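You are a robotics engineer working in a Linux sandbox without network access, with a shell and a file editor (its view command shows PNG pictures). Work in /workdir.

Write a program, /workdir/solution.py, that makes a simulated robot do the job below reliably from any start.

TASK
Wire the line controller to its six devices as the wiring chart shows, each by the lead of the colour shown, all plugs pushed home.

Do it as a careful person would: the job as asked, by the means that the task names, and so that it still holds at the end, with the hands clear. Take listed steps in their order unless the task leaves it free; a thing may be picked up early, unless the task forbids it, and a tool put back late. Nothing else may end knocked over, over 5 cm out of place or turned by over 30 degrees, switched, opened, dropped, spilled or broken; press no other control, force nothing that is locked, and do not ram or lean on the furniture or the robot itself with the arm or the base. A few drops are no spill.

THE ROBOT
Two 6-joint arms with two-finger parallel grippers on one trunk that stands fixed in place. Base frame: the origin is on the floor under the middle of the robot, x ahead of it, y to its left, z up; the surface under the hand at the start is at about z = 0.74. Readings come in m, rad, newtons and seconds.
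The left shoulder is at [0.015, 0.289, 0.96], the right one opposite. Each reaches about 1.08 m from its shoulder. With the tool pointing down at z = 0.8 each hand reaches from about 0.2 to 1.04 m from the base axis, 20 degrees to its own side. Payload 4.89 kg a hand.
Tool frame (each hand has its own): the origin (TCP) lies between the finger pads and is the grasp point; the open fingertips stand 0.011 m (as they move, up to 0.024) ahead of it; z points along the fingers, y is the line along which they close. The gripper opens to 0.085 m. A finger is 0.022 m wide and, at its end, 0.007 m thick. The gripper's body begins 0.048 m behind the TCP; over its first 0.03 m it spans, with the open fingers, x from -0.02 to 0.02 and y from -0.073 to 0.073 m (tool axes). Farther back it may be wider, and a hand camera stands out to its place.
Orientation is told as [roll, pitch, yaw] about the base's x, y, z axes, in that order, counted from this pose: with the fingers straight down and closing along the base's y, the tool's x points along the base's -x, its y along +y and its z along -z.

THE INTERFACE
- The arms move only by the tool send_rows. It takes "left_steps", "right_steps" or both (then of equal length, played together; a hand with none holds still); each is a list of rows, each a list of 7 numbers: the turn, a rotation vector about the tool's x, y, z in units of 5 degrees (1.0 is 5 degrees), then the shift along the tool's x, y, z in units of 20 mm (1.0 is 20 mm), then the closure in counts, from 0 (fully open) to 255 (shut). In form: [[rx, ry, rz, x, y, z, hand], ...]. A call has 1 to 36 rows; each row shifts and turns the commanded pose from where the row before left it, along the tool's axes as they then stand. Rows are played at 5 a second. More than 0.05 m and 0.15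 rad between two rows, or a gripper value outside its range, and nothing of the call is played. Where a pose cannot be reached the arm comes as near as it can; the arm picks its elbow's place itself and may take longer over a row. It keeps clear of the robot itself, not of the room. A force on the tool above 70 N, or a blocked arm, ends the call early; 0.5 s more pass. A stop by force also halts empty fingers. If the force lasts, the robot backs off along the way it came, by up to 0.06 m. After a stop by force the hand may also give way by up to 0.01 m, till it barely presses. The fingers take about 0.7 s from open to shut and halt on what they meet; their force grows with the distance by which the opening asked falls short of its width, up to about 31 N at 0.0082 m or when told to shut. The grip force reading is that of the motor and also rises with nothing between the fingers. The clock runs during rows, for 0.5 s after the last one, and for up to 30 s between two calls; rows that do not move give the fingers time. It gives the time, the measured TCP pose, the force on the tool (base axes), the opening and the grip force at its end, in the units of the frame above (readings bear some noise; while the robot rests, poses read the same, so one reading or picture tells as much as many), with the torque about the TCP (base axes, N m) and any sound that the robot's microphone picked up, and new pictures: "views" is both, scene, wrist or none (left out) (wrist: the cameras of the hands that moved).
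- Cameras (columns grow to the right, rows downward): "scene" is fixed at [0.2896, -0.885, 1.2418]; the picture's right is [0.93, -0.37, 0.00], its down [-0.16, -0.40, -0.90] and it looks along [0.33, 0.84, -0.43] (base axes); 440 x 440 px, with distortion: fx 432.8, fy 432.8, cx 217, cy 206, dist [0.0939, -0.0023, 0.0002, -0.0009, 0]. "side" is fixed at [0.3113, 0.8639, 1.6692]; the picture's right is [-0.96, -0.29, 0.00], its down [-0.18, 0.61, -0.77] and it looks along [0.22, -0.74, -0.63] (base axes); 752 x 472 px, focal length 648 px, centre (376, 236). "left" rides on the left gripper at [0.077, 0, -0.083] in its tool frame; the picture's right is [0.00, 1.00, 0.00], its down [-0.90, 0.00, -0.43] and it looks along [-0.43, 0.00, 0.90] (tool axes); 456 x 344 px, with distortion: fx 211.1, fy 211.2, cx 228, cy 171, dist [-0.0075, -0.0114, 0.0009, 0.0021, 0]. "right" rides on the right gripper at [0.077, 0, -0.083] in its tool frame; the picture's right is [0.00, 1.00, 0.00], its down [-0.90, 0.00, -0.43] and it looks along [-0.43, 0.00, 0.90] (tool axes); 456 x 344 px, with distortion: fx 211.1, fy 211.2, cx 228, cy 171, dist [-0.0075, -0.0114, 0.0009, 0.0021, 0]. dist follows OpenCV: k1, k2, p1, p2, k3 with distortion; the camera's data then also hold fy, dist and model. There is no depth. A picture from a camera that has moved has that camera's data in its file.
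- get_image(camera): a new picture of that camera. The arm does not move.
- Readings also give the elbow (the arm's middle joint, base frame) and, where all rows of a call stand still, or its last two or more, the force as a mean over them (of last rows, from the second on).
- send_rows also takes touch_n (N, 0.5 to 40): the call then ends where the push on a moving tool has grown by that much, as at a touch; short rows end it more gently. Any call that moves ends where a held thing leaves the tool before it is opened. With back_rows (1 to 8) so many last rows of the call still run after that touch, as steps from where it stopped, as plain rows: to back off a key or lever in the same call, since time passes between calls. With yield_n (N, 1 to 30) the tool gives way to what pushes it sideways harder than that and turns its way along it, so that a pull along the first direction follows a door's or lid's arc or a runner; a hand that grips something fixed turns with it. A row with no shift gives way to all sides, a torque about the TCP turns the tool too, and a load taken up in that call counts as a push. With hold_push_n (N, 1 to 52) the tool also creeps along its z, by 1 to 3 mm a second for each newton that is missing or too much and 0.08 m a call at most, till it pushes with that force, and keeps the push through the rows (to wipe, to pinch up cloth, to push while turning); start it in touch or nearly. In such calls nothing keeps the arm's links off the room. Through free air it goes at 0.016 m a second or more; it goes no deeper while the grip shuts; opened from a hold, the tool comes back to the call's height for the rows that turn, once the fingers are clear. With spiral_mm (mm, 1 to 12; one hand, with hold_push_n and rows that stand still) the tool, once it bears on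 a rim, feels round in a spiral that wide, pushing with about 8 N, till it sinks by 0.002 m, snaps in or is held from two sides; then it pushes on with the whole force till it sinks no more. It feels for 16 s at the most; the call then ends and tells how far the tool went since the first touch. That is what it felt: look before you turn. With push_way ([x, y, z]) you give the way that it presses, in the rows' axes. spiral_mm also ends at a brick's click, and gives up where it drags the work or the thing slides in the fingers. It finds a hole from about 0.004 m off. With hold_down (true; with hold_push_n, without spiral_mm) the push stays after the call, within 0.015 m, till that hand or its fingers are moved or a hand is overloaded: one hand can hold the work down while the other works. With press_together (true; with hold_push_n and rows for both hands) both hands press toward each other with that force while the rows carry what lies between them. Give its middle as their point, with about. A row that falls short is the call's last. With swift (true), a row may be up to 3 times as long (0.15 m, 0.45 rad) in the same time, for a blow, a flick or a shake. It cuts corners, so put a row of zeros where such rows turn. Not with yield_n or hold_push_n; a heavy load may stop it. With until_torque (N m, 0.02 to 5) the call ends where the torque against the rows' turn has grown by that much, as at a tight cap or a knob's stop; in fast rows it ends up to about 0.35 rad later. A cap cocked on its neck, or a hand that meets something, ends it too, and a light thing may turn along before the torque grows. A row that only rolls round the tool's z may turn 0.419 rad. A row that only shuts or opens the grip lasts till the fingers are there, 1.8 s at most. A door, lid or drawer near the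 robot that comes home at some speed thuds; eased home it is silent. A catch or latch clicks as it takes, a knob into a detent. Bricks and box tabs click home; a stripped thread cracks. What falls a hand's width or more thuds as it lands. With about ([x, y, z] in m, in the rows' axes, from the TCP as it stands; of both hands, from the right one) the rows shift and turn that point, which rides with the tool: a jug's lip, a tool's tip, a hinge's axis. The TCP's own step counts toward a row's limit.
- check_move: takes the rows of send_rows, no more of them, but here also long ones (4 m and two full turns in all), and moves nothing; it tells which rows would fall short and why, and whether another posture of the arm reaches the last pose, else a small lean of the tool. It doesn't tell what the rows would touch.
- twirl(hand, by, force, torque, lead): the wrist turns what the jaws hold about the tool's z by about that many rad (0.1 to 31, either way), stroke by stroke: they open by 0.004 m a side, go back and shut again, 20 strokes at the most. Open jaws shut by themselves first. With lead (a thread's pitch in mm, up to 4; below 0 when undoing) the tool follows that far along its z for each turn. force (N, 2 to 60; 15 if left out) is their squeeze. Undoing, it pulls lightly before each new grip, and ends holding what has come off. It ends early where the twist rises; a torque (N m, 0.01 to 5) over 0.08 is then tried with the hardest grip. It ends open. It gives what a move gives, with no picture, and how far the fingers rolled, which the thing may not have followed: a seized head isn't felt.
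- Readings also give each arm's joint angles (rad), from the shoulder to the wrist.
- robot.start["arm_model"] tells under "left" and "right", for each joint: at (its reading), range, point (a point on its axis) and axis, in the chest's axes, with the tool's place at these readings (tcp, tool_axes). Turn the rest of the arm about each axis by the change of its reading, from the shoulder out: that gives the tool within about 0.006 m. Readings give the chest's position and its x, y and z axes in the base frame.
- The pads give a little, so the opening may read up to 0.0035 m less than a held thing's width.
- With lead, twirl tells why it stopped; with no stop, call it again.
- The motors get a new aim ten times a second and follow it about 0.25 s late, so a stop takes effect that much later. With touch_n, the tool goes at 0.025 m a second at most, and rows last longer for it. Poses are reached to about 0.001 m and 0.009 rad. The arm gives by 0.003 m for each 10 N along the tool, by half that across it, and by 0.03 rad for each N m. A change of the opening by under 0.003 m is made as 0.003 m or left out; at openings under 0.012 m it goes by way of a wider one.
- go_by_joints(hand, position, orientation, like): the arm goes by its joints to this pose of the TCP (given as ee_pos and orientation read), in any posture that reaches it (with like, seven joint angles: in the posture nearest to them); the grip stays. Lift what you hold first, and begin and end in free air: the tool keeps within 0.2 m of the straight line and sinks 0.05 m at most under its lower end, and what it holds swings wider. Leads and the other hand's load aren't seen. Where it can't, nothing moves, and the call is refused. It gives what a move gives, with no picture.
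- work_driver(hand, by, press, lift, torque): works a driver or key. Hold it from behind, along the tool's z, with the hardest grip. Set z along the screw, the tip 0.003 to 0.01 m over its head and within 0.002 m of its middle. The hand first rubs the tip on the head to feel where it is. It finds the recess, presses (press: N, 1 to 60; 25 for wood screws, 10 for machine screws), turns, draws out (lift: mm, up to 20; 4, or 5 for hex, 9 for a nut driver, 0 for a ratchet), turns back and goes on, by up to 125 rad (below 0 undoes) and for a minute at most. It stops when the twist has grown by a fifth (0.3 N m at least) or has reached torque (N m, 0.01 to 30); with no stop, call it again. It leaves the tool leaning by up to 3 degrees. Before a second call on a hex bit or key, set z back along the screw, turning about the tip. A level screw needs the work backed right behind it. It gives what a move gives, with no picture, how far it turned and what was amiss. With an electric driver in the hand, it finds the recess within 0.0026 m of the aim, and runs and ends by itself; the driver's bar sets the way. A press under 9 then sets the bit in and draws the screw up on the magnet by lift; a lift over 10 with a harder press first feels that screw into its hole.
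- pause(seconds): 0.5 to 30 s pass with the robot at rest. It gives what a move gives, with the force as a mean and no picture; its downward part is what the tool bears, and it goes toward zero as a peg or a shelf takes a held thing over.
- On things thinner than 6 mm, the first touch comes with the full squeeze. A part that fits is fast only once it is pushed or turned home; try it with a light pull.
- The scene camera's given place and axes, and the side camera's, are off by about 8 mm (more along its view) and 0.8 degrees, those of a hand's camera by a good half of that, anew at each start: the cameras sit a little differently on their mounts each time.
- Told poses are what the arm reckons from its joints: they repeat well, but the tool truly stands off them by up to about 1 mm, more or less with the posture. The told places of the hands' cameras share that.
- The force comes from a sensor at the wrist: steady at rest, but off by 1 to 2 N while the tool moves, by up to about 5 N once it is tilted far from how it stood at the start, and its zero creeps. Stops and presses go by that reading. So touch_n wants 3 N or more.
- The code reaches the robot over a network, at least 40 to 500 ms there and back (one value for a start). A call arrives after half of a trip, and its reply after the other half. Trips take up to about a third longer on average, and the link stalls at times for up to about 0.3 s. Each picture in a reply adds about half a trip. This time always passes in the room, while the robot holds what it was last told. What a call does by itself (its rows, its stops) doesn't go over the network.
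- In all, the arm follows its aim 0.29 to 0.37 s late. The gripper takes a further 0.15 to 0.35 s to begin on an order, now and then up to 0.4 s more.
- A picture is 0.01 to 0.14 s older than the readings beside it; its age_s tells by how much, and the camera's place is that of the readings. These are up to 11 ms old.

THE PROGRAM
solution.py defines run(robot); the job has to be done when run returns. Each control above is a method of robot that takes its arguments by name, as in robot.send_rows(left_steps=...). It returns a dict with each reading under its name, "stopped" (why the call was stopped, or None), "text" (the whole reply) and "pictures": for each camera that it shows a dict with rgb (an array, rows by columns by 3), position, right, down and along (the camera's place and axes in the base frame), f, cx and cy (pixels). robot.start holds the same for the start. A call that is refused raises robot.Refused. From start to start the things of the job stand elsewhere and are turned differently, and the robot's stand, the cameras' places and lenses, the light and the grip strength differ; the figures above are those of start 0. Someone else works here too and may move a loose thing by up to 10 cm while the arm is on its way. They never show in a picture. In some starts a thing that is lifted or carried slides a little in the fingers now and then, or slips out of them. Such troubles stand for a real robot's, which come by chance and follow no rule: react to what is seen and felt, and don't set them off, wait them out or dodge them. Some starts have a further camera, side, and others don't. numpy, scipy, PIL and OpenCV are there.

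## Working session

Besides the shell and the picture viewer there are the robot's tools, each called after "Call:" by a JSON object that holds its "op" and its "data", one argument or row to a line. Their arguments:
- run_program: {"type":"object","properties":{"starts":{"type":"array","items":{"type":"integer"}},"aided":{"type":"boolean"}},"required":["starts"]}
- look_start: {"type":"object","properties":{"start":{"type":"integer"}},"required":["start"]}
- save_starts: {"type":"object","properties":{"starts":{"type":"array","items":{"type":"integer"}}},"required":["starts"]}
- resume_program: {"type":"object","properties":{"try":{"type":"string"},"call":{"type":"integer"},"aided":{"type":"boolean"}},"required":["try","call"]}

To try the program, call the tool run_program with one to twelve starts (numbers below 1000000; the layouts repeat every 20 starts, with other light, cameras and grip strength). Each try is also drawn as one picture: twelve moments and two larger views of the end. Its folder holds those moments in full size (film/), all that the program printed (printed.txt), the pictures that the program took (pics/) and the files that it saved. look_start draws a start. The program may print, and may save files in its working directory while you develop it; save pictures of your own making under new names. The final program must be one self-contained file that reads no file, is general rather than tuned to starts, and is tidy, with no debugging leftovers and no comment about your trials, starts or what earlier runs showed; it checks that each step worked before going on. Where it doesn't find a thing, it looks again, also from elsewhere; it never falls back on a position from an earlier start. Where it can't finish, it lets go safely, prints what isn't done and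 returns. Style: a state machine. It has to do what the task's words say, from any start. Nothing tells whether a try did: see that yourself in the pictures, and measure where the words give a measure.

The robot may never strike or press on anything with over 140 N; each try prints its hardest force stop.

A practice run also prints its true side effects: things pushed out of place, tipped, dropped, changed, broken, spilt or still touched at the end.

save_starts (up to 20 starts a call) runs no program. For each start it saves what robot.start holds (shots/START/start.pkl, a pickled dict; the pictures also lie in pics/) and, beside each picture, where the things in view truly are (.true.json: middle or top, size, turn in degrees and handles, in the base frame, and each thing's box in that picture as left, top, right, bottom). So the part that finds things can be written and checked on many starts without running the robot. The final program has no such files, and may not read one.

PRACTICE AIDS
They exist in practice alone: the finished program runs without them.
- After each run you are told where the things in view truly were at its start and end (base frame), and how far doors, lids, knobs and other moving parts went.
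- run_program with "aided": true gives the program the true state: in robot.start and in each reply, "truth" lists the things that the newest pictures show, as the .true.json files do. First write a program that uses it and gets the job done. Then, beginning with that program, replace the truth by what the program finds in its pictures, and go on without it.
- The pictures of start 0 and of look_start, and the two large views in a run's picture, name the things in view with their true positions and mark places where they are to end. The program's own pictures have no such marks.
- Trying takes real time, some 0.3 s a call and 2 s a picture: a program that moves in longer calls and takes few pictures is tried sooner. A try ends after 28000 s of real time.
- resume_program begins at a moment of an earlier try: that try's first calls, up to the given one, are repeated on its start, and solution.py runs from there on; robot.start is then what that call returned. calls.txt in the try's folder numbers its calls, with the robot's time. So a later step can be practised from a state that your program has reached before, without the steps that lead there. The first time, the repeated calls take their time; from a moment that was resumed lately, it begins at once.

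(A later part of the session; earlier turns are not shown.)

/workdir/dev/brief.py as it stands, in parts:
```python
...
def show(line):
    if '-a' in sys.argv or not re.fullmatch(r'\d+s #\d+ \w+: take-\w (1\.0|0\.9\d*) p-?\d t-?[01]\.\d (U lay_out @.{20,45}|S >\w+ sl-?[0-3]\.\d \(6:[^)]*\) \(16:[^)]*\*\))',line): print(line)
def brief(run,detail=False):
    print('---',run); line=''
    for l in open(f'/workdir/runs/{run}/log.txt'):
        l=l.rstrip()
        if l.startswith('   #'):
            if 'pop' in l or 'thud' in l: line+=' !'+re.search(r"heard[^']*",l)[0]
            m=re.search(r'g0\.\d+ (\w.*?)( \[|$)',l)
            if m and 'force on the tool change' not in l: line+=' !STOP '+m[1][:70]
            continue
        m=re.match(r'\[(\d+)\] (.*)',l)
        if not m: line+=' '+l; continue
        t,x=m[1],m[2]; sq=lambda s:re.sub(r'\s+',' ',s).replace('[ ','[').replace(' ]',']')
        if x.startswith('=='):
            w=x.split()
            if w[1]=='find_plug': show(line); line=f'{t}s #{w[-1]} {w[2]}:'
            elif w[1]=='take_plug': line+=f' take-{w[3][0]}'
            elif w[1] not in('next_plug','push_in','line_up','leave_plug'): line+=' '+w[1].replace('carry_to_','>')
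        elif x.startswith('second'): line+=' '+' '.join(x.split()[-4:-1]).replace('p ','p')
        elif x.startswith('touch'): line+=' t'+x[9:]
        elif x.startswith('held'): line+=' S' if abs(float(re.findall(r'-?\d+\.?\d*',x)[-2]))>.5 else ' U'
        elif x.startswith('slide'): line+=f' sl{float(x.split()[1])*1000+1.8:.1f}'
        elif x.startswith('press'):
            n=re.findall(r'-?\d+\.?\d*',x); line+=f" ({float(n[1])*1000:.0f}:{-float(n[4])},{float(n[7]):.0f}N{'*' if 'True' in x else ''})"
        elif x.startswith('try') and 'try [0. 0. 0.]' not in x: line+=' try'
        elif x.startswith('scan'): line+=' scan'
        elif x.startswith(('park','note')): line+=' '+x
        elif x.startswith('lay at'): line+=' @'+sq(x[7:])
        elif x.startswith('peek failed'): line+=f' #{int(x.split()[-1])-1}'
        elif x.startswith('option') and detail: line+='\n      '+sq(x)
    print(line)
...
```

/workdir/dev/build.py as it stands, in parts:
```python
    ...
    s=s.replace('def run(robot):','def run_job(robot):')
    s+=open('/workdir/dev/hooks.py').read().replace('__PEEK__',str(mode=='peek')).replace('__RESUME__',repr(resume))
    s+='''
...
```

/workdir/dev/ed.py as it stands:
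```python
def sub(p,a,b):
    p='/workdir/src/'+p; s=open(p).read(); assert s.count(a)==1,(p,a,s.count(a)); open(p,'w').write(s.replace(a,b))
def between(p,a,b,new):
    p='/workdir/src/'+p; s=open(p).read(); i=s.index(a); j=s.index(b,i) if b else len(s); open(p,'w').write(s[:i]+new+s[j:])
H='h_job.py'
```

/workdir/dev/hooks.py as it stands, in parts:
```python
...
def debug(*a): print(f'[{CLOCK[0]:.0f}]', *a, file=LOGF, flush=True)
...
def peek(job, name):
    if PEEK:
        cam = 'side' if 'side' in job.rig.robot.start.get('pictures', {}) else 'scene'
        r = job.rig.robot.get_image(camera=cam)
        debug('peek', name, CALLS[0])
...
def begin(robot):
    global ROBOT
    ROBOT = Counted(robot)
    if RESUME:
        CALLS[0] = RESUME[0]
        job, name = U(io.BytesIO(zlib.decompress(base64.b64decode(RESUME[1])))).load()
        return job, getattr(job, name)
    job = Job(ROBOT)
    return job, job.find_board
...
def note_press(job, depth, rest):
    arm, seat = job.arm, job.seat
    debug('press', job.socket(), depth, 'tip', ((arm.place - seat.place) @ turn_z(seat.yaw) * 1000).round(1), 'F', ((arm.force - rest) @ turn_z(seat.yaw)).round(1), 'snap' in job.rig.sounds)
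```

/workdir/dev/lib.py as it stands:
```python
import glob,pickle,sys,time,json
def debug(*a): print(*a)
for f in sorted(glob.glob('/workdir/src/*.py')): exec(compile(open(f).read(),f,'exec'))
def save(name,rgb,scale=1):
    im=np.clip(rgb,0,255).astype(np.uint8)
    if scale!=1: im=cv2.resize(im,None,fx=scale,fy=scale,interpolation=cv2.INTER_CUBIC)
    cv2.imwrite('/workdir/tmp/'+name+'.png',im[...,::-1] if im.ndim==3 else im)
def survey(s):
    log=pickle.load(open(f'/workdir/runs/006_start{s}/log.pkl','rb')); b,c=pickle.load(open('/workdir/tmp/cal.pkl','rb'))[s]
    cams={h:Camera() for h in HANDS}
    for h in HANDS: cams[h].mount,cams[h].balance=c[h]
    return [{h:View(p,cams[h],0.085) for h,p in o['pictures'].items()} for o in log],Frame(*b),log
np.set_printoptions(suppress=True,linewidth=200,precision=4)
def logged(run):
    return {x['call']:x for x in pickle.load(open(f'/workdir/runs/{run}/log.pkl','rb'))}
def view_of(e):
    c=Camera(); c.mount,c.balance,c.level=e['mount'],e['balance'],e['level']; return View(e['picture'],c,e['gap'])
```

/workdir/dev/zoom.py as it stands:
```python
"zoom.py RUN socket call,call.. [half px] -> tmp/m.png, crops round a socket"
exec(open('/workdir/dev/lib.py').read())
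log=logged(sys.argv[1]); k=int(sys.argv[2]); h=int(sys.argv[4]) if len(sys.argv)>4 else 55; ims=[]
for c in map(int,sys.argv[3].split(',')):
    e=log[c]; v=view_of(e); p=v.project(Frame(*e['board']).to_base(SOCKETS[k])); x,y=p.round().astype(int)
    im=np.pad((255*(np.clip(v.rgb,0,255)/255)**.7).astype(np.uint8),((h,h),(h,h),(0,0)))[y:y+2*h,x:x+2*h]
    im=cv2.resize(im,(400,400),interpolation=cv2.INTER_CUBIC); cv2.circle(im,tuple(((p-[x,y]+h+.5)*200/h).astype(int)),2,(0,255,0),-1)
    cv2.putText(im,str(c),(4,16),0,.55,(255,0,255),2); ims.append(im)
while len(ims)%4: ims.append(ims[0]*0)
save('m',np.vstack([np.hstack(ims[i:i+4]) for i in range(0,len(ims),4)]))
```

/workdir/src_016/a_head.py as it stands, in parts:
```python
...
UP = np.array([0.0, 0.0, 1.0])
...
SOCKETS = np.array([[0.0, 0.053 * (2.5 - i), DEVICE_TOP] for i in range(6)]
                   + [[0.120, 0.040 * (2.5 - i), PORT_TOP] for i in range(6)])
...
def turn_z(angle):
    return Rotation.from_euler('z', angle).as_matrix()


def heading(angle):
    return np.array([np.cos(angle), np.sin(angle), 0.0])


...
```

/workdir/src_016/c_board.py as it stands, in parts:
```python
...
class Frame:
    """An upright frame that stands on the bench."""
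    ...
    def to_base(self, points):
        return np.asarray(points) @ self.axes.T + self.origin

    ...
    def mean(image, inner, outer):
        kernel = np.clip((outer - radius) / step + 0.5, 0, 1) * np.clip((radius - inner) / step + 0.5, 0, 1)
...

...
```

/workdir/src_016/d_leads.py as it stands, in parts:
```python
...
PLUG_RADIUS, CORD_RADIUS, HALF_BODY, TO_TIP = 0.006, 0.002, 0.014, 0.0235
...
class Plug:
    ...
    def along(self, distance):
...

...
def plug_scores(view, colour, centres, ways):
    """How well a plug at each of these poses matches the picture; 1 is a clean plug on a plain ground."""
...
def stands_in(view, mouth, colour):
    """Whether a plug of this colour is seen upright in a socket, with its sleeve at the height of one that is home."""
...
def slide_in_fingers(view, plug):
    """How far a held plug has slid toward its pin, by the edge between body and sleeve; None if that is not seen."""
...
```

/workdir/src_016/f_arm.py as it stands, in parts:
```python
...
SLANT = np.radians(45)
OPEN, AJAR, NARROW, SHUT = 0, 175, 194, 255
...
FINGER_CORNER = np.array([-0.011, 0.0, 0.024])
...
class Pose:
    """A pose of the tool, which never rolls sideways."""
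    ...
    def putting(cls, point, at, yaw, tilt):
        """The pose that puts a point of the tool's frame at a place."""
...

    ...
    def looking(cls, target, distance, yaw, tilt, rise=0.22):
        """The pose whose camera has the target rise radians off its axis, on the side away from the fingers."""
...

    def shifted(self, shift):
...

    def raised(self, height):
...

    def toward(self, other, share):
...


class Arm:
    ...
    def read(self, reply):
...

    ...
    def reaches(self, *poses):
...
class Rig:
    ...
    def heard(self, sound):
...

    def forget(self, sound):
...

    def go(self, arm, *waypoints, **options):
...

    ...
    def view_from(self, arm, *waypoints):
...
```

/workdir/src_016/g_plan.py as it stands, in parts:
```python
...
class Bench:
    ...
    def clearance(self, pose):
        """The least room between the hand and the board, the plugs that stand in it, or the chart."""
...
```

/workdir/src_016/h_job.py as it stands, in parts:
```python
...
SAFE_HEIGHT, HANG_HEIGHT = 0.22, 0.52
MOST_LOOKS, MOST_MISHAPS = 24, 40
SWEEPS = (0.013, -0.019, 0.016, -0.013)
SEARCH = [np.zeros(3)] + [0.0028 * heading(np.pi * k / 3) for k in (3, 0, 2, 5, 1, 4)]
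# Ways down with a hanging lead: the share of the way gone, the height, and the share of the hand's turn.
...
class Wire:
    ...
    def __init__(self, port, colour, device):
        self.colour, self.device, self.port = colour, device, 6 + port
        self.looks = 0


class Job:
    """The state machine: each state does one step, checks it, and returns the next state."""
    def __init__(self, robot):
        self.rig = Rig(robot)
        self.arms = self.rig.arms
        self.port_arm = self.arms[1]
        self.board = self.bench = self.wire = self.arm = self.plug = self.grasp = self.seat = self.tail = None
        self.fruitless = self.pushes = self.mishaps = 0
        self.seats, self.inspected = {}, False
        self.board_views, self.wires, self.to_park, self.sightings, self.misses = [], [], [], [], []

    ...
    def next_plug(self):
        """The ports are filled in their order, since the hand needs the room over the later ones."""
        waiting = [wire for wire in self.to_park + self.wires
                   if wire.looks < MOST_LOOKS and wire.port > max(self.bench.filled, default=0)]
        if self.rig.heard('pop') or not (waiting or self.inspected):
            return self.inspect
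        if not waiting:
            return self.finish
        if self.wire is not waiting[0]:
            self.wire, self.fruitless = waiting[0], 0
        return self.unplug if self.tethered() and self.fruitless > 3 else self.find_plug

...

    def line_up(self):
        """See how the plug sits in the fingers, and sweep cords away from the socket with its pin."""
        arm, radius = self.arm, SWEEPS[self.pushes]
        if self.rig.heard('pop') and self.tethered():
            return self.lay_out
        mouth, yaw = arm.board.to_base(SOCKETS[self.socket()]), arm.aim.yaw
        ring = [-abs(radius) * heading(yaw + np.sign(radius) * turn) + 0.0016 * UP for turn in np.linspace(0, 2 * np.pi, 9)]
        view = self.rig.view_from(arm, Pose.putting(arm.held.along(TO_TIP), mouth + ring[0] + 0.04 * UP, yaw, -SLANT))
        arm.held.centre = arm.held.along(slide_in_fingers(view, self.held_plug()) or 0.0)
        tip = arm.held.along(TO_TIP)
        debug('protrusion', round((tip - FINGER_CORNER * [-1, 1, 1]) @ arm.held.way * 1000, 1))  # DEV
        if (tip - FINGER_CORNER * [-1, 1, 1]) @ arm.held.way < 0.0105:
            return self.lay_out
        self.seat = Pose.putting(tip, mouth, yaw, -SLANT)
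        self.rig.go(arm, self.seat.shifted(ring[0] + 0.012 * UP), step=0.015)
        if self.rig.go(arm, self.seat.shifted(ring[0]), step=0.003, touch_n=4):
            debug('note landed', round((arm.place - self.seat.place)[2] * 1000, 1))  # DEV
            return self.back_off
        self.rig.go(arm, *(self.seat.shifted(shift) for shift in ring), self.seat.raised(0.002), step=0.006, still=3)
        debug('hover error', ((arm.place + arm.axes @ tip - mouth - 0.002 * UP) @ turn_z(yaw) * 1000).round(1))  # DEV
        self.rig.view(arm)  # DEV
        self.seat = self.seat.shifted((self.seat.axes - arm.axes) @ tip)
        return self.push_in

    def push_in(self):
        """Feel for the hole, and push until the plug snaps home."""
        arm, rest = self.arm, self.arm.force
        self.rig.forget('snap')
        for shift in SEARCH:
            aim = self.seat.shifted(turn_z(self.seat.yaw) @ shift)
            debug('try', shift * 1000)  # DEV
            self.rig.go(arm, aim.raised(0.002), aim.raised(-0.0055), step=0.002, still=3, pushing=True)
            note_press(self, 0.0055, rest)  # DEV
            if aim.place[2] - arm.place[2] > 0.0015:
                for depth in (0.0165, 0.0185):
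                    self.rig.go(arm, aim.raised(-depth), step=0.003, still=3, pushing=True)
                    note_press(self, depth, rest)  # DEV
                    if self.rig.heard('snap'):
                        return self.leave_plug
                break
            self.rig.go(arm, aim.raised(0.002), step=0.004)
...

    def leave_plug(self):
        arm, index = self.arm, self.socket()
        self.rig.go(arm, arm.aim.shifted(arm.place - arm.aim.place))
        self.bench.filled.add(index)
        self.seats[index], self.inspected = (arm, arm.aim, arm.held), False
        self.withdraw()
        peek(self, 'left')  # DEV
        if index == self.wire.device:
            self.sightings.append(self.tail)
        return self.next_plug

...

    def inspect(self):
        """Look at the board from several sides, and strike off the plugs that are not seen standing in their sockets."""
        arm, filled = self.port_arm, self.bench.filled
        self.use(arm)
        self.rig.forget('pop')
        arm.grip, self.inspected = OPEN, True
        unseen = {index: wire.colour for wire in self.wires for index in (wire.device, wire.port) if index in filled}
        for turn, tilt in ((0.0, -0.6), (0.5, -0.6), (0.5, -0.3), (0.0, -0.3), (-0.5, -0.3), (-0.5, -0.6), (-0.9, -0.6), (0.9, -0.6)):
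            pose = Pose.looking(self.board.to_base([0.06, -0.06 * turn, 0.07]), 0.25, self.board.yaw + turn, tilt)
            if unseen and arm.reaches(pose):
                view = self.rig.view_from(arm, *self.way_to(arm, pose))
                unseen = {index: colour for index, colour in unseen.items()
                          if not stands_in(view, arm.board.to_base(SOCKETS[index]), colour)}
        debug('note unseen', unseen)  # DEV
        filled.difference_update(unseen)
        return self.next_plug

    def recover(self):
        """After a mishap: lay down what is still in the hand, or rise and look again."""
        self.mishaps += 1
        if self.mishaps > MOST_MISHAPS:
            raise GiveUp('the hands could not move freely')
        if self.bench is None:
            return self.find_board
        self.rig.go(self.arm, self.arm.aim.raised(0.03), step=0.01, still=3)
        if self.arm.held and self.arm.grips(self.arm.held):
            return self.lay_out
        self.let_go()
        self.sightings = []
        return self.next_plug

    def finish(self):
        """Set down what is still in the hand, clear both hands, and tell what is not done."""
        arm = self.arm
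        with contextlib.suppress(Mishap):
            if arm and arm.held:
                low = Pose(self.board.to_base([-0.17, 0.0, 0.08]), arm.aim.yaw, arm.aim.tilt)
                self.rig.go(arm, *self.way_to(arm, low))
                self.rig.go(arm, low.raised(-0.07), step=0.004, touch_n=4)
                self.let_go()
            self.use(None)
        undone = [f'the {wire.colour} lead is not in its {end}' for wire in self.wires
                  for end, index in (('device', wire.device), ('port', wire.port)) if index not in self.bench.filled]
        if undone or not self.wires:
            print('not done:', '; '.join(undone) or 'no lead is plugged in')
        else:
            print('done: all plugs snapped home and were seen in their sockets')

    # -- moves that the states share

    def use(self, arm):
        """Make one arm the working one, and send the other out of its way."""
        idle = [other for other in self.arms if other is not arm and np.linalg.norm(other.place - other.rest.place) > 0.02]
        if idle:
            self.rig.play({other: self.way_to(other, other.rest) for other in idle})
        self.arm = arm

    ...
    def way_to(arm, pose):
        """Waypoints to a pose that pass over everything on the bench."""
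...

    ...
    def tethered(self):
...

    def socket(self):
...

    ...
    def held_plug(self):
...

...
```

View /workdir/tmp/m.png

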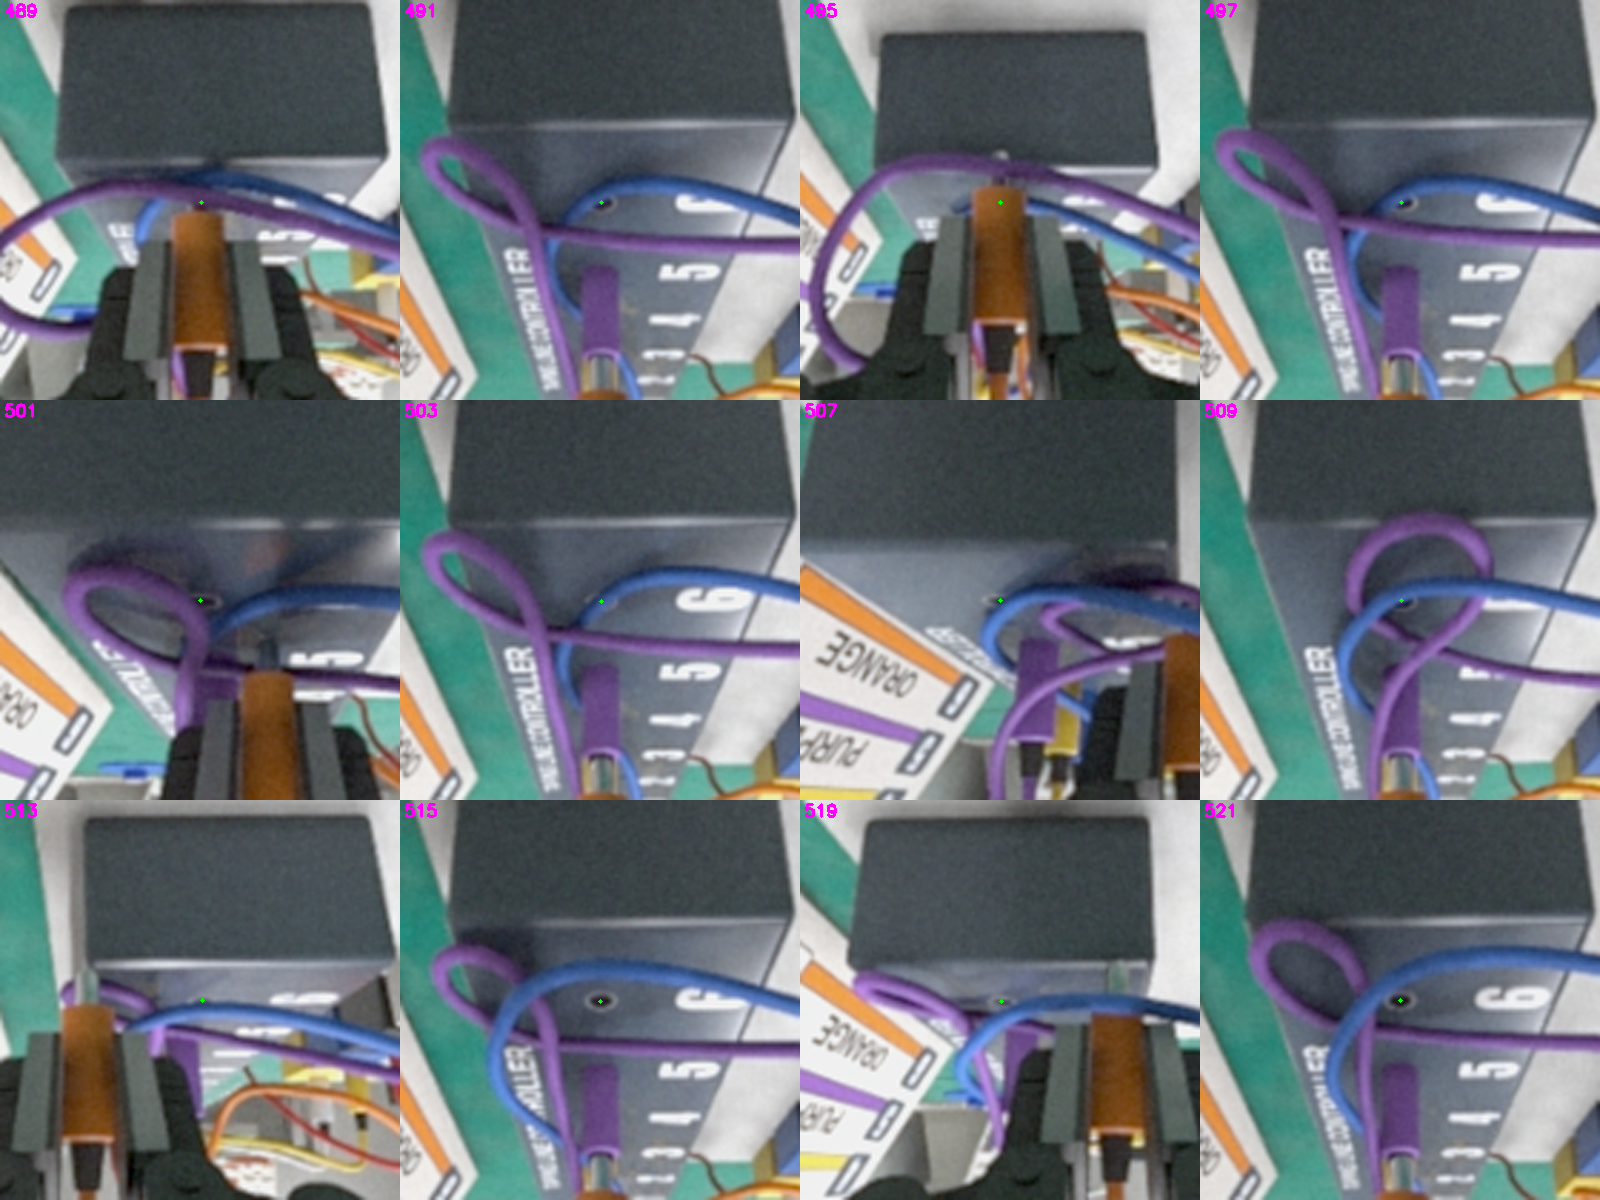

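```bash
cd /workdir && python - <<'E'
exec(open('dev/ed.py').read())
sub(H,"MOST_LOOKS, MOST_MISHAPS = 24, 40\nSWEEPS = (0.013, -0.019, 0.016, -0.013)\n","MOST_LOOKS, MOST_PUSHES, MOST_MISHAPS = 24, 5, 40\n")
sub(H,"        self.looks = 0\n","        self.looks = self.failures = 0\n")
between(H,"    def line_up(self):","    def leave_plug(self):",'''    def line_up(self):
        """See how the plug sits in the fingers; one that has slid too far back is laid down and taken anew."""
        arm = self.arm
        if self.rig.heard('pop') and self.tethered():
            return self.lay_out
        mouth, yaw = arm.board.to_base(SOCKETS[self.socket()]), arm.aim.yaw
        view = self.rig.view_from(arm, Pose.putting(arm.held.along(TO_TIP), mouth + 0.04 * UP - 0.013 * heading(yaw), yaw, -SLANT))
        arm.held.centre = arm.held.along(slide_in_fingers(view, self.held_plug()) or 0.0)
        tip = arm.held.along(TO_TIP)
        self.seat = Pose.putting(tip, mouth, yaw, -SLANT)
        debug('protrusion', round((tip - FINGER_CORNER * [-1, 1, 1]) @ arm.held.way * 1000, 1))  # DEV
        return self.sweep if (tip - FINGER_CORNER * [-1, 1, 1]) @ arm.held.way > 0.0105 else self.lay_out

    def sweep(self):
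        """Set the pin down beside the socket and sweep cords off it: in a ring, and after each failed push along a new line."""
        arm, seat = self.arm, self.seat
        path = [-0.013 * heading(seat.yaw + turn) for turn in np.linspace(0, 2 * np.pi, 9)]
        if self.wire.failures:
            way = heading(seat.yaw + 2.4 * self.wire.failures)
            reach = next((far for far in (0.045, 0.035, 0.025) if self.bench.clearance(seat.shifted(far * way)) > 0.004), 0.015)
            path = [-0.013 * way, reach * way, reach * way + 0.02 * UP, 0.02 * UP]
        self.rig.go(arm, seat.shifted(path[0] + 0.007 * UP), step=0.015)
        touched = self.rig.go(arm, seat.shifted(path[0] - 0.005 * UP), step=0.001, touch_n=4)
        floor = seat.raised(arm.place[2] - seat.place[2] + 0.0005 if touched else 0.0)
        debug('floor', touched, round((floor.place - seat.place)[2] * 1000, 1))  # DEV
        self.rig.go(arm, *(floor.shifted(shift) for shift in path), seat.raised(0.002), step=0.006, still=3)
        self.rig.view(arm)  # DEV
        self.seat = seat.shifted((seat.axes - arm.axes) @ arm.held.along(TO_TIP))
        return self.push_in

    def push_in(self):
        """Feel for the hole, right the plug against it, and push until it snaps home."""
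        arm, seat = self.arm, self.seat
        rest = arm.force  # DEV
        self.rig.forget('snap')
        for shift in SEARCH:
            aim = seat.shifted(turn_z(seat.yaw) @ shift)
            debug('try', shift * 1000)  # DEV
            self.rig.go(arm, aim.raised(0.002), aim.raised(-0.0055), step=0.002, still=3, pushing=True)
            note_press(self, 0.0055, rest)  # DEV
            if aim.place[2] - arm.place[2] > 0.0015:
                break
            self.rig.go(arm, aim.raised(0.002), step=0.004)
        else:
            return self.back_off
        self.rig.go(arm, aim.raised(-0.009), aim.toward(seat, 1.3).raised(-0.009), step=0.002, pushing=True)
        for pose in (seat.raised(-0.0165), seat.raised(-0.0185), aim.raised(-0.0185)):
            self.rig.go(arm, pose, step=0.003, still=3, pushing=True)
            note_press(self, seat.place[2] - pose.place[2], rest)  # DEV
            if self.rig.heard('snap'):
                return self.leave_plug
        return self.back_off

    def back_off(self):
        """After a push that failed: lift the plug and swing it aside, so that the slack falls anew; in the end, take it anew."""
        arm, seat = self.arm, self.seat
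        self.pushes += 1
        self.wire.failures += 1
        self.rig.go(arm, arm.aim.raised(seat.place[2] + 0.008 - arm.aim.place[2]), step=0.004)
        self.rig.view(arm)  # DEV
        peek(self, 'failed')  # DEV
        aside = self.board.axes @ [-0.05, 0.04 * (-1) ** self.pushes, 0.0]
        self.rig.go(arm, seat.raised(0.09), seat.shifted(aside + 0.16 * UP), seat.raised(0.09))
        return self.line_up if self.pushes < MOST_PUSHES else self.lay_out

''')
sub(H,"        self.bench.filled.add(index)\n","        self.bench.filled.add(index)\n        self.wire.failures = 0\n")
s=open('dev/hooks.py').read()
s=s.replace("        return job, getattr(job, name)\n","        for w in job.wires: w.__dict__.setdefault('failures', 0)\n        return job, getattr(job, name)\n").replace("job.socket(), depth,","job.socket(), round(depth, 4),")
open('dev/hooks.py','w').write(s)
s=open('dev/brief.py').read()
s=s.replace("'push_in','line_up',","'push_in','line_up','sweep',").replace("        elif x.startswith('press')","        elif x.startswith('floor'): line+=' f'+x.split()[2]+'?'*('False' in x)\n        elif x.startswith('press')")
s=s.replace(r"(1\.0|0\.9\d*) p-?\d t-?[01]\.\d (U lay_out @.{20,45}|S >\w+ sl-?[0-3]\.\d \(6:[^)]*\) \(16:[^)]*\*\))",r"(1\.0|0\.[89]\d*) p-?\d+ t-?[01]\.\d (note flat -?[01]\.\d \[[^]]*\] )?(U lay_out @.{20,45}|S >\w+ sl-?[0-3]\.\d (f-?[01]\.\d )?\(6:[23][^)]*\) \(16:[^)]*\*\))")
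open('dev/brief.py','w').write(s)
E
python dev/build.py dev resume=016_start102:483
```

```text
1436 lines
```

Call:
{"op": "resume_program", "data": {
  "try": "016_start102",
  "call": 483
}}

```text
start 102: the program ran to its end; ended at 875 s after 22 calls; force stops 0; side effects: none; picture: runs/019_start102/film.png
truly, at the start (base frame, m): red lead middle [0.528, 0.233, 0.743]; red plug middle [0.416, 0.207, 0.746], turned -69.0 degrees; red plug middle [0.428, 0.177, 0.746], turned -69.0 degrees; white lead middle [0.531, -0.234, 0.764]; white plug middle [0.424, -0.239, 0.746], turned -82.0 degrees; white plug middle [0.429, -0.271, 0.746], turned -82.0 degrees; blue lead middle [0.545, 0.044, 0.775]; blue plug middle [0.445, 0.074, 0.746], turned -95.0 degrees; blue plug middle [0.443, 0.043, 0.746], turned -95.0 degrees; yellow lead middle [0.726, -0.404, 0.743]; yellow plug middle [0.616, -0.436, 0.746], turned -66.0 degrees; yellow plug middle [0.629, -0.465, 0.746], turned -66.0 degrees; purple lead middle [0.622, 0.122, 0.743]; purple plug middle [0.512, 0.154, 0.746], turned -99.0 degrees; purple plug middle [0.508, 0.123, 0.746], turned -99.0 degrees; orange lead middle [0.694, -0.293, 0.743]
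truly, at the end (base frame, m): red lead middle [0.656, 0.021, 0.799]; red plug middle [0.579, -0.058, 0.788], turned -121.0 degrees; red plug middle [0.699, 0.015, 0.802], turned -14.0 degrees; white lead middle [0.663, 0.052, 0.827]; white plug middle [0.699, -0.025, 0.802], turned -63.0 degrees; white plug middle [0.579, 0.048, 0.788], turned -102.0 degrees; blue lead middle [0.662, -0.142, 0.814]; blue plug middle [0.699, -0.065, 0.802], turned -45.0 degrees; blue plug middle [0.579, -0.165, 0.788], turned -127.0 degrees; yellow lead middle [0.663, -0.018, 0.822]; yellow plug middle [0.699, -0.105, 0.802], turned -157.0 degrees; yellow plug middle [0.579, -0.005, 0.788], turned -85.0 degrees; purple lead middle [0.682, -0.181, 0.812]; purple plug middle [0.579, -0.217, 0.788], turned -105.0 degrees; purple plug middle [0.699, -0.145, 0.802], turned 99.0 degrees; orange lead middle [0.658, -0.108, 0.825]
done: all plugs snapped home and were seen in their sockets
END 875 filled [0, 1, 2, 3, 4, 5, 6, 7, 8, 9, 10, 11] looks [2, 5, 3, 3, 2, 4]
```

```bash
cd /workdir; python dev/brief.py 019_start102 -a; python dev/zoom.py 019_start102 11 $(grep "view" runs/019_start102/log.txt | awk '{print $3}' | paste -sd,) 45
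```

```text
--- 019_start102
 sl-0.8 f-0.5 (6:3.5,6N) (16:8.2,21N) (18:10.9,18N*) inspect note unseen {} finish
```

View /workdir/tmp/m.png

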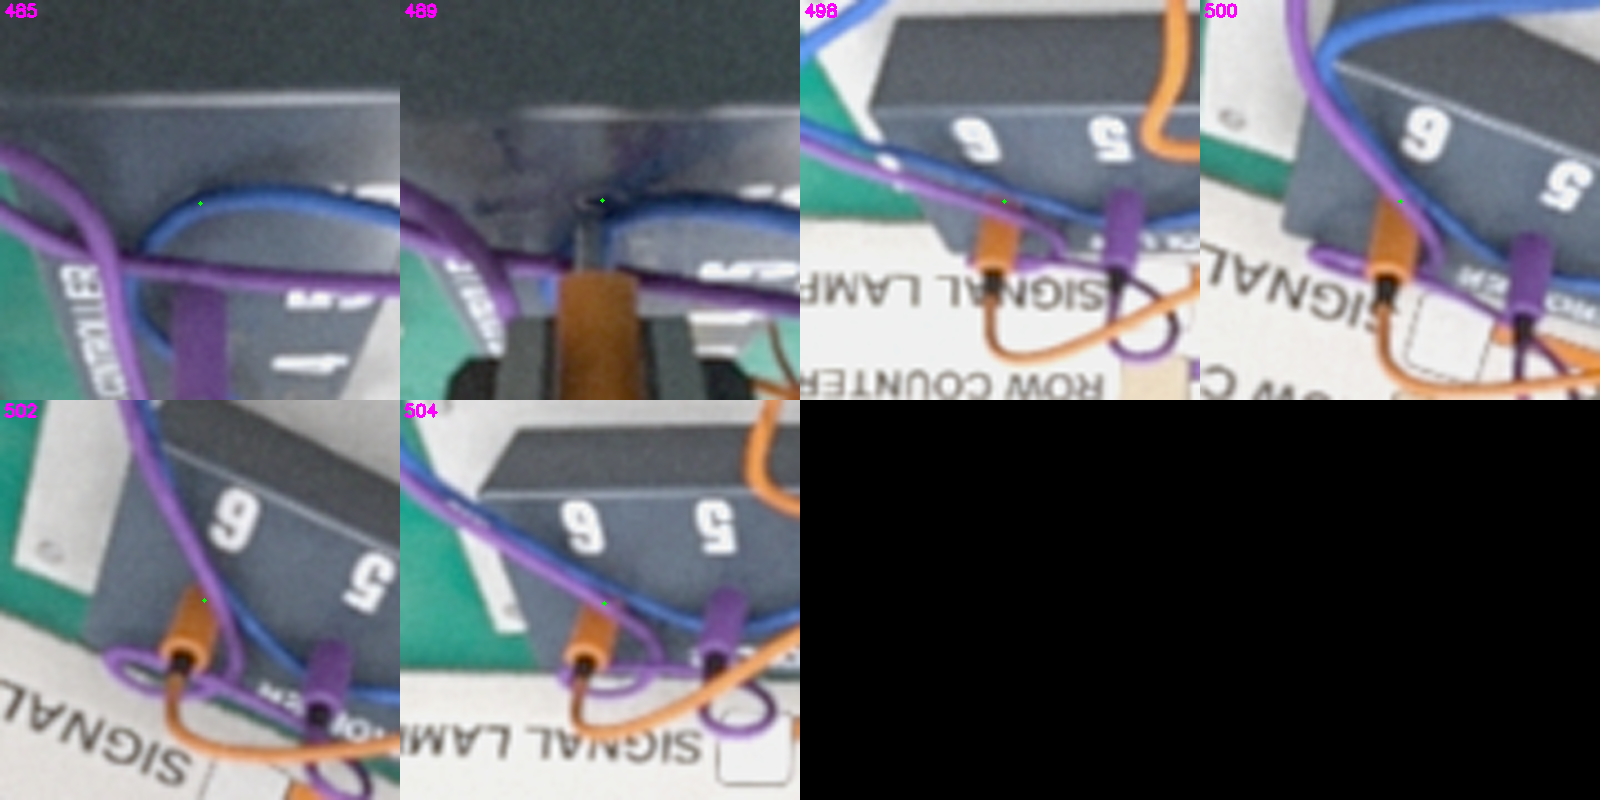

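```bash
cd /workdir && cat > dev/t_home.py <<'E'
"fit height and lean of standing plugs from the closing views"
exec(open('/workdir/dev/lib.py').read())
COL={2:'red',0:'white',4:'blue',1:'yellow',5:'purple',3:'orange',6:'red',7:'white',8:'blue',9:'yellow',10:'purple',11:'orange'}
def home(run,ks):
    log=logged(run); calls=sorted(log); n=0
    while not log[calls[-n-1]]['held']: n+=1
    vs=[view_of(log[c]) for c in calls[-n:]]; B=Frame(*log[calls[-1]]['board']); out=[]
    for k in ks:
        g=np.stack(np.meshgrid(np.arange(-3,6,.25),np.arange(-14,15,1.),np.arange(-14,15,1.)),-1).reshape(-1,3)
        up=np.c_[np.radians(g[:,1:]),np.ones(len(g))]; up/=np.linalg.norm(up,axis=1,keepdims=True)
        c=B.to_base(SOCKETS[k])+up*(HALF_BODY+g[:,:1]*.001); s=0
        for v in vs:
            v.cache['shade']=v.shade*np.float32(1.0); s=s+plug_scores(v,COL[k],c,-up)/len(vs)
        out.append(f"{k}:{g[s>=s.max()-.005].mean(0).round(1)} {s.max():.2f}")
    print(run,n,*out)
for r in sys.argv[1:]: home(r,(9,10,11))
E
python dev/t_home.py 019_start102 016_start102 015_start1 015_start3 015_start8
```

```text
019_start102 4 9:[ 4.4 -4.6 -0.2] 0.46 10:[ 1.  -6.1  0.4] 0.52 11:[ 1.8 -3.   3. ] 0.60
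016_start102 2 9:[  2.9 -10.8  -1.1] 0.41 10:[-1.5 -2.2  0.3] 0.50 11:[ 1.4  1.2 -2. ] 0.69
015_start1 6 9:[ 0.3 -0.4  1.6] 0.56 10:[-1.1 -2.4  1.7] 0.36 11:[ 0.1 -2.9  3.7] 0.77
015_start3 6 9:[-0.2 -1.8 -1. ] 0.34 10:[-0.5  0.6  1.3] 0.65 11:[-0.3  0.3  0. ] 0.83
015_start8 6 9:[-0.7  1.5  2.4] 0.77 10:[-0.7 -0.2  1. ] 0.68 11:[-0.4 -0.2  1.6] 0.71
```

```bash
cd /workdir && cat > dev/exp_look.py <<'E'

def _inspect(self):
    arm=self.port_arm; arm.grip=OPEN
    t=arm.board.to_base(SOCKETS[11])
    for yaw,tilt,d in ((1.57,-.75,.15),(1.1,-.75,.15),(2.0,-.75,.15),(1.57,-1.0,.16),(0.8,-.6,.15)):
        pose=Pose.looking(t,d,self.board.yaw+yaw,tilt,rise=0.25)
        debug('clear',self.bench.clearance(pose),arm.reaches(pose))
        arm.grip=AJAR
        if self.bench.clearance(pose)>0 and arm.reaches(pose): self.rig.view_from(arm,*self.way_to(arm,pose))
    return None
Job.inspect=_inspect
E
python dev/build.py dev +dev/exp_look.py resume=016_start102:483
```

```text
1447 lines
```

Call:
{"op": "resume_program", "data": {
  "try": "016_start102",
  "call": 483
}}

```text
start 102: the program ran to its end; ended at 874 s after 23 calls; force stops 0; side effects: wr orange lead is still touched; picture: runs/020_start102/film.png
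truly, at the start (base frame, m): red lead middle [0.528, 0.233, 0.743]; red plug middle [0.416, 0.207, 0.746], turned -69.0 degrees; red plug middle [0.428, 0.177, 0.746], turned -69.0 degrees; white lead middle [0.531, -0.234, 0.764]; white plug middle [0.424, -0.239, 0.746], turned -82.0 degrees; white plug middle [0.429, -0.271, 0.746], turned -82.0 degrees; blue lead middle [0.545, 0.044, 0.775]; blue plug middle [0.445, 0.074, 0.746], turned -95.0 degrees; blue plug middle [0.443, 0.043, 0.746], turned -95.0 degrees; yellow lead middle [0.726, -0.404, 0.743]; yellow plug middle [0.616, -0.436, 0.746], turned -66.0 degrees; yellow plug middle [0.629, -0.465, 0.746], turned -66.0 degrees; purple lead middle [0.622, 0.122, 0.743]; purple plug middle [0.512, 0.154, 0.746], turned -99.0 degrees; purple plug middle [0.508, 0.123, 0.746], turned -99.0 degrees; orange lead middle [0.694, -0.293, 0.743]
truly, at the end (base frame, m): red lead middle [0.656, 0.021, 0.799]; red plug middle [0.579, -0.058, 0.788], turned -121.0 degrees; red plug middle [0.699, 0.015, 0.802], turned -14.0 degrees; white lead middle [0.663, 0.052, 0.827]; white plug middle [0.699, -0.025, 0.802], turned -63.0 degrees; white plug middle [0.579, 0.048, 0.788], turned -102.0 degrees; blue lead middle [0.662, -0.142, 0.814]; blue plug middle [0.699, -0.065, 0.802], turned -45.0 degrees; blue plug middle [0.579, -0.165, 0.788], turned -127.0 degrees; yellow lead middle [0.663, -0.018, 0.822]; yellow plug middle [0.699, -0.105, 0.802], turned -157.0 degrees; yellow plug middle [0.579, -0.005, 0.788], turned -85.0 degrees; purple lead middle [0.682, -0.181, 0.812]; purple plug middle [0.579, -0.217, 0.788], turned -105.0 degrees; purple plug middle [0.699, -0.145, 0.802], turned 99.0 degrees; orange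 lead middle [0.66, -0.107, 0.824]
END 874 filled [0, 1, 2, 3, 4, 5, 6, 7, 8, 9, 10, 11] looks [2, 5, 3, 3, 2, 4]
```

```bash
cd /workdir && python dev/zoom.py 020_start102 11 $(grep "view" runs/020_start102/log.txt | awk '{print $3}' | tail -n +3| paste -sd,) 40
```

```text
(no output)
```

View /workdir/tmp/m.png

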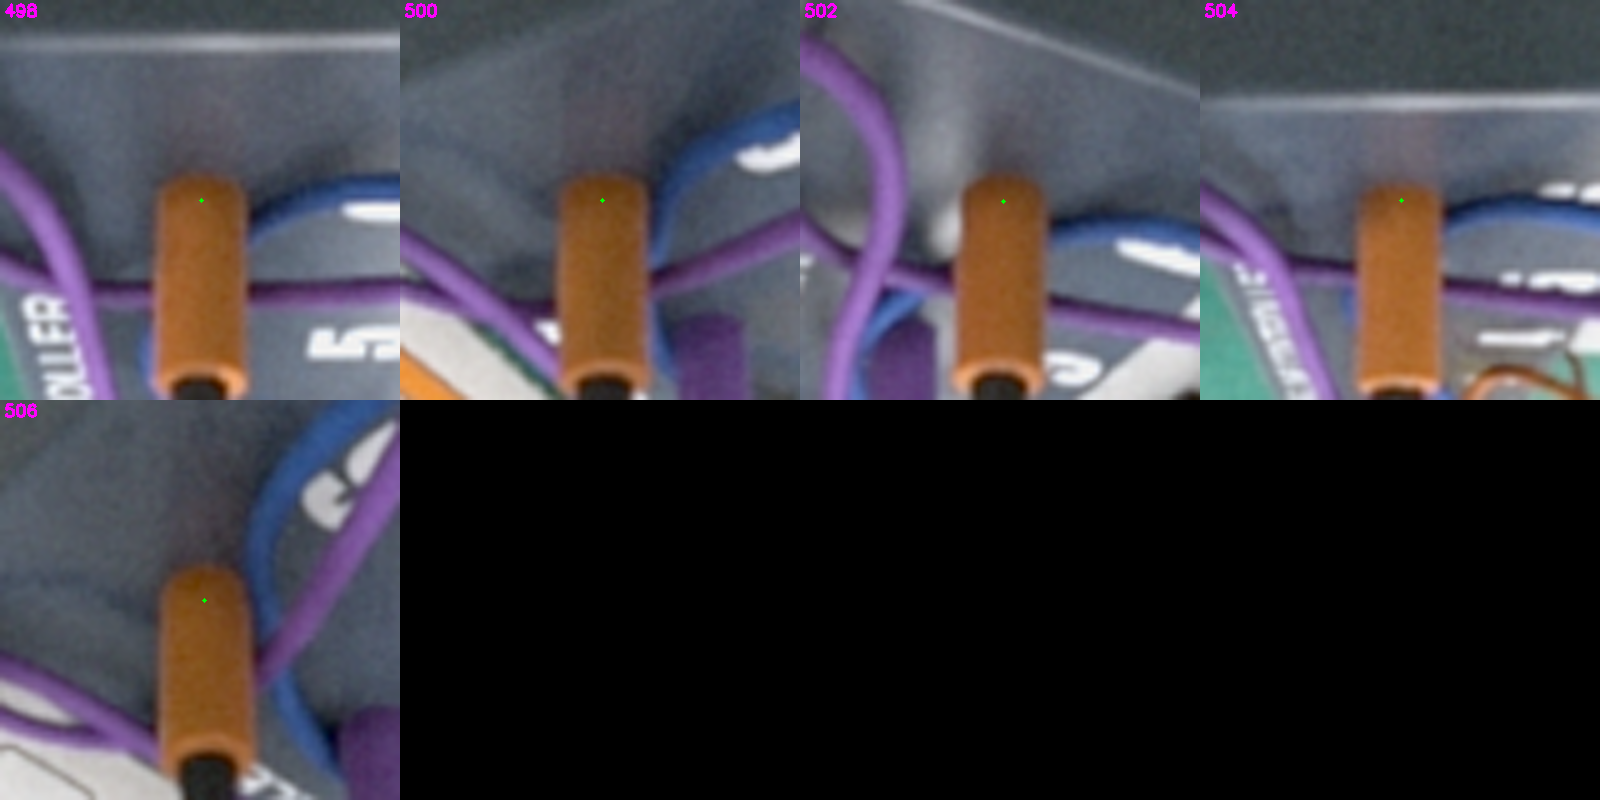

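```bash
cd /workdir && python - <<'E'
exec(open('dev/ed.py').read())
between(H,"    def inspect(self):","    def recover(self):",'''    def inspect(self):
        """Look at the board from several sides for the plugs that were put in; after a pop, those not seen are out."""
        arm, filled = self.port_arm, self.bench.filled
        self.use(arm)
        arm.grip = OPEN
        unseen = {index: wire.colour for wire in self.wires for index in (wire.device, wire.port) if index in filled}
        for turn, tilt in INSPECTION:
            pose = Pose.looking(self.board.to_base([0.06, -0.06 * turn, 0.07]), 0.25, self.board.yaw + turn, tilt)
            if unseen and arm.reaches(pose):
                view = self.rig.view_from(arm, *self.way_to(arm, pose))
                unseen = {index: colour for index, colour in unseen.items()
                          if not stands_in(view, arm.board.to_base(SOCKETS[index]), colour)}
        debug('note unseen', unseen)  # DEV
        if self.rig.heard('pop'):
            filled.difference_update(unseen)
        self.rig.forget('pop')
        self.unseen = unseen
        return self.next_plug

''')
sub(H,"SEARCH = [","INSPECTION = ((0.0, -0.6), (0.5, -0.6), (0.5, -0.3), (0.0, -0.3), (-0.5, -0.3), (-0.5, -0.6), (-0.9, -0.6), (0.9, -0.6))\nSEARCH = [")
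sub(H,"self.seats, self.inspected = {}, False","self.seats, self.unseen = {}, None")
sub(H,"self.seats[index], self.inspected = (arm, arm.aim, arm.held), False","self.seats[index], self.unseen = (arm, arm.aim, arm.held), None")
sub(H,"not (waiting or self.inspected)","(not waiting and self.unseen is None)")
between(H,"        undone = [","    # -- moves that",'''        if not self.wires:
            print('not done: no lead is plugged in')
        for wire in self.wires:
            for end, index in (('device', wire.device), ('port', wire.port)):
                if index not in self.bench.filled:
                    print(f'not done: the {wire.colour} lead is not in its {end}')
                elif self.unseen is None or index in self.unseen:
                    print(f'unsure: the {wire.colour} lead snapped into its {end}, but was not seen there afterwards')
        print(f'{len(self.bench.filled) if self.bench else 0} of {len(SOCKETS)} plugs are home')

''')
E
python dev/build.py peek && python dev/fuzz.py 3
```

```text
1442 lines
0 0 810 ['12 of 12 plugs are home', 'END 810 filled [0, 1, 2, 3, 4, 5, 6, 7, 8, 9, 10, 11] looks [5, 2, 4, 5, 10, 8]']
1 0.15 1130 ['12 of 12 plugs are home', 'END 1130 filled [0, 1, 2, 3, 4, 5, 6, 7, 8, 9, 10, 11] looks [5, 15, 5, 7, 4, 23]']
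2 0.3 1708 ['12 of 12 plugs are home', 'END 1708 filled [0, 1, 2, 3, 4, 5, 6, 7, 8, 9, 10, 11] looks [15, 20, 23, 16, 17, 18]']
{'find_board': 3, 'measure_board': 3, 'study_chart': 3, 'plan_work': 3, 'next_plug': 216, 'find_plug': 200, 'take_cord': 32, 'give_way': 57, 'take_plug': 133, 'lay_out': 64, 'carry_to_device': 20, 'line_up': 38, 'sweep': 38, 'push_in': 38, 'leave_plug': 38, 'carry_to_port': 18, 'inspect': 11, 'finish': 3, 'recover': 23, 'unplug': 2}
```

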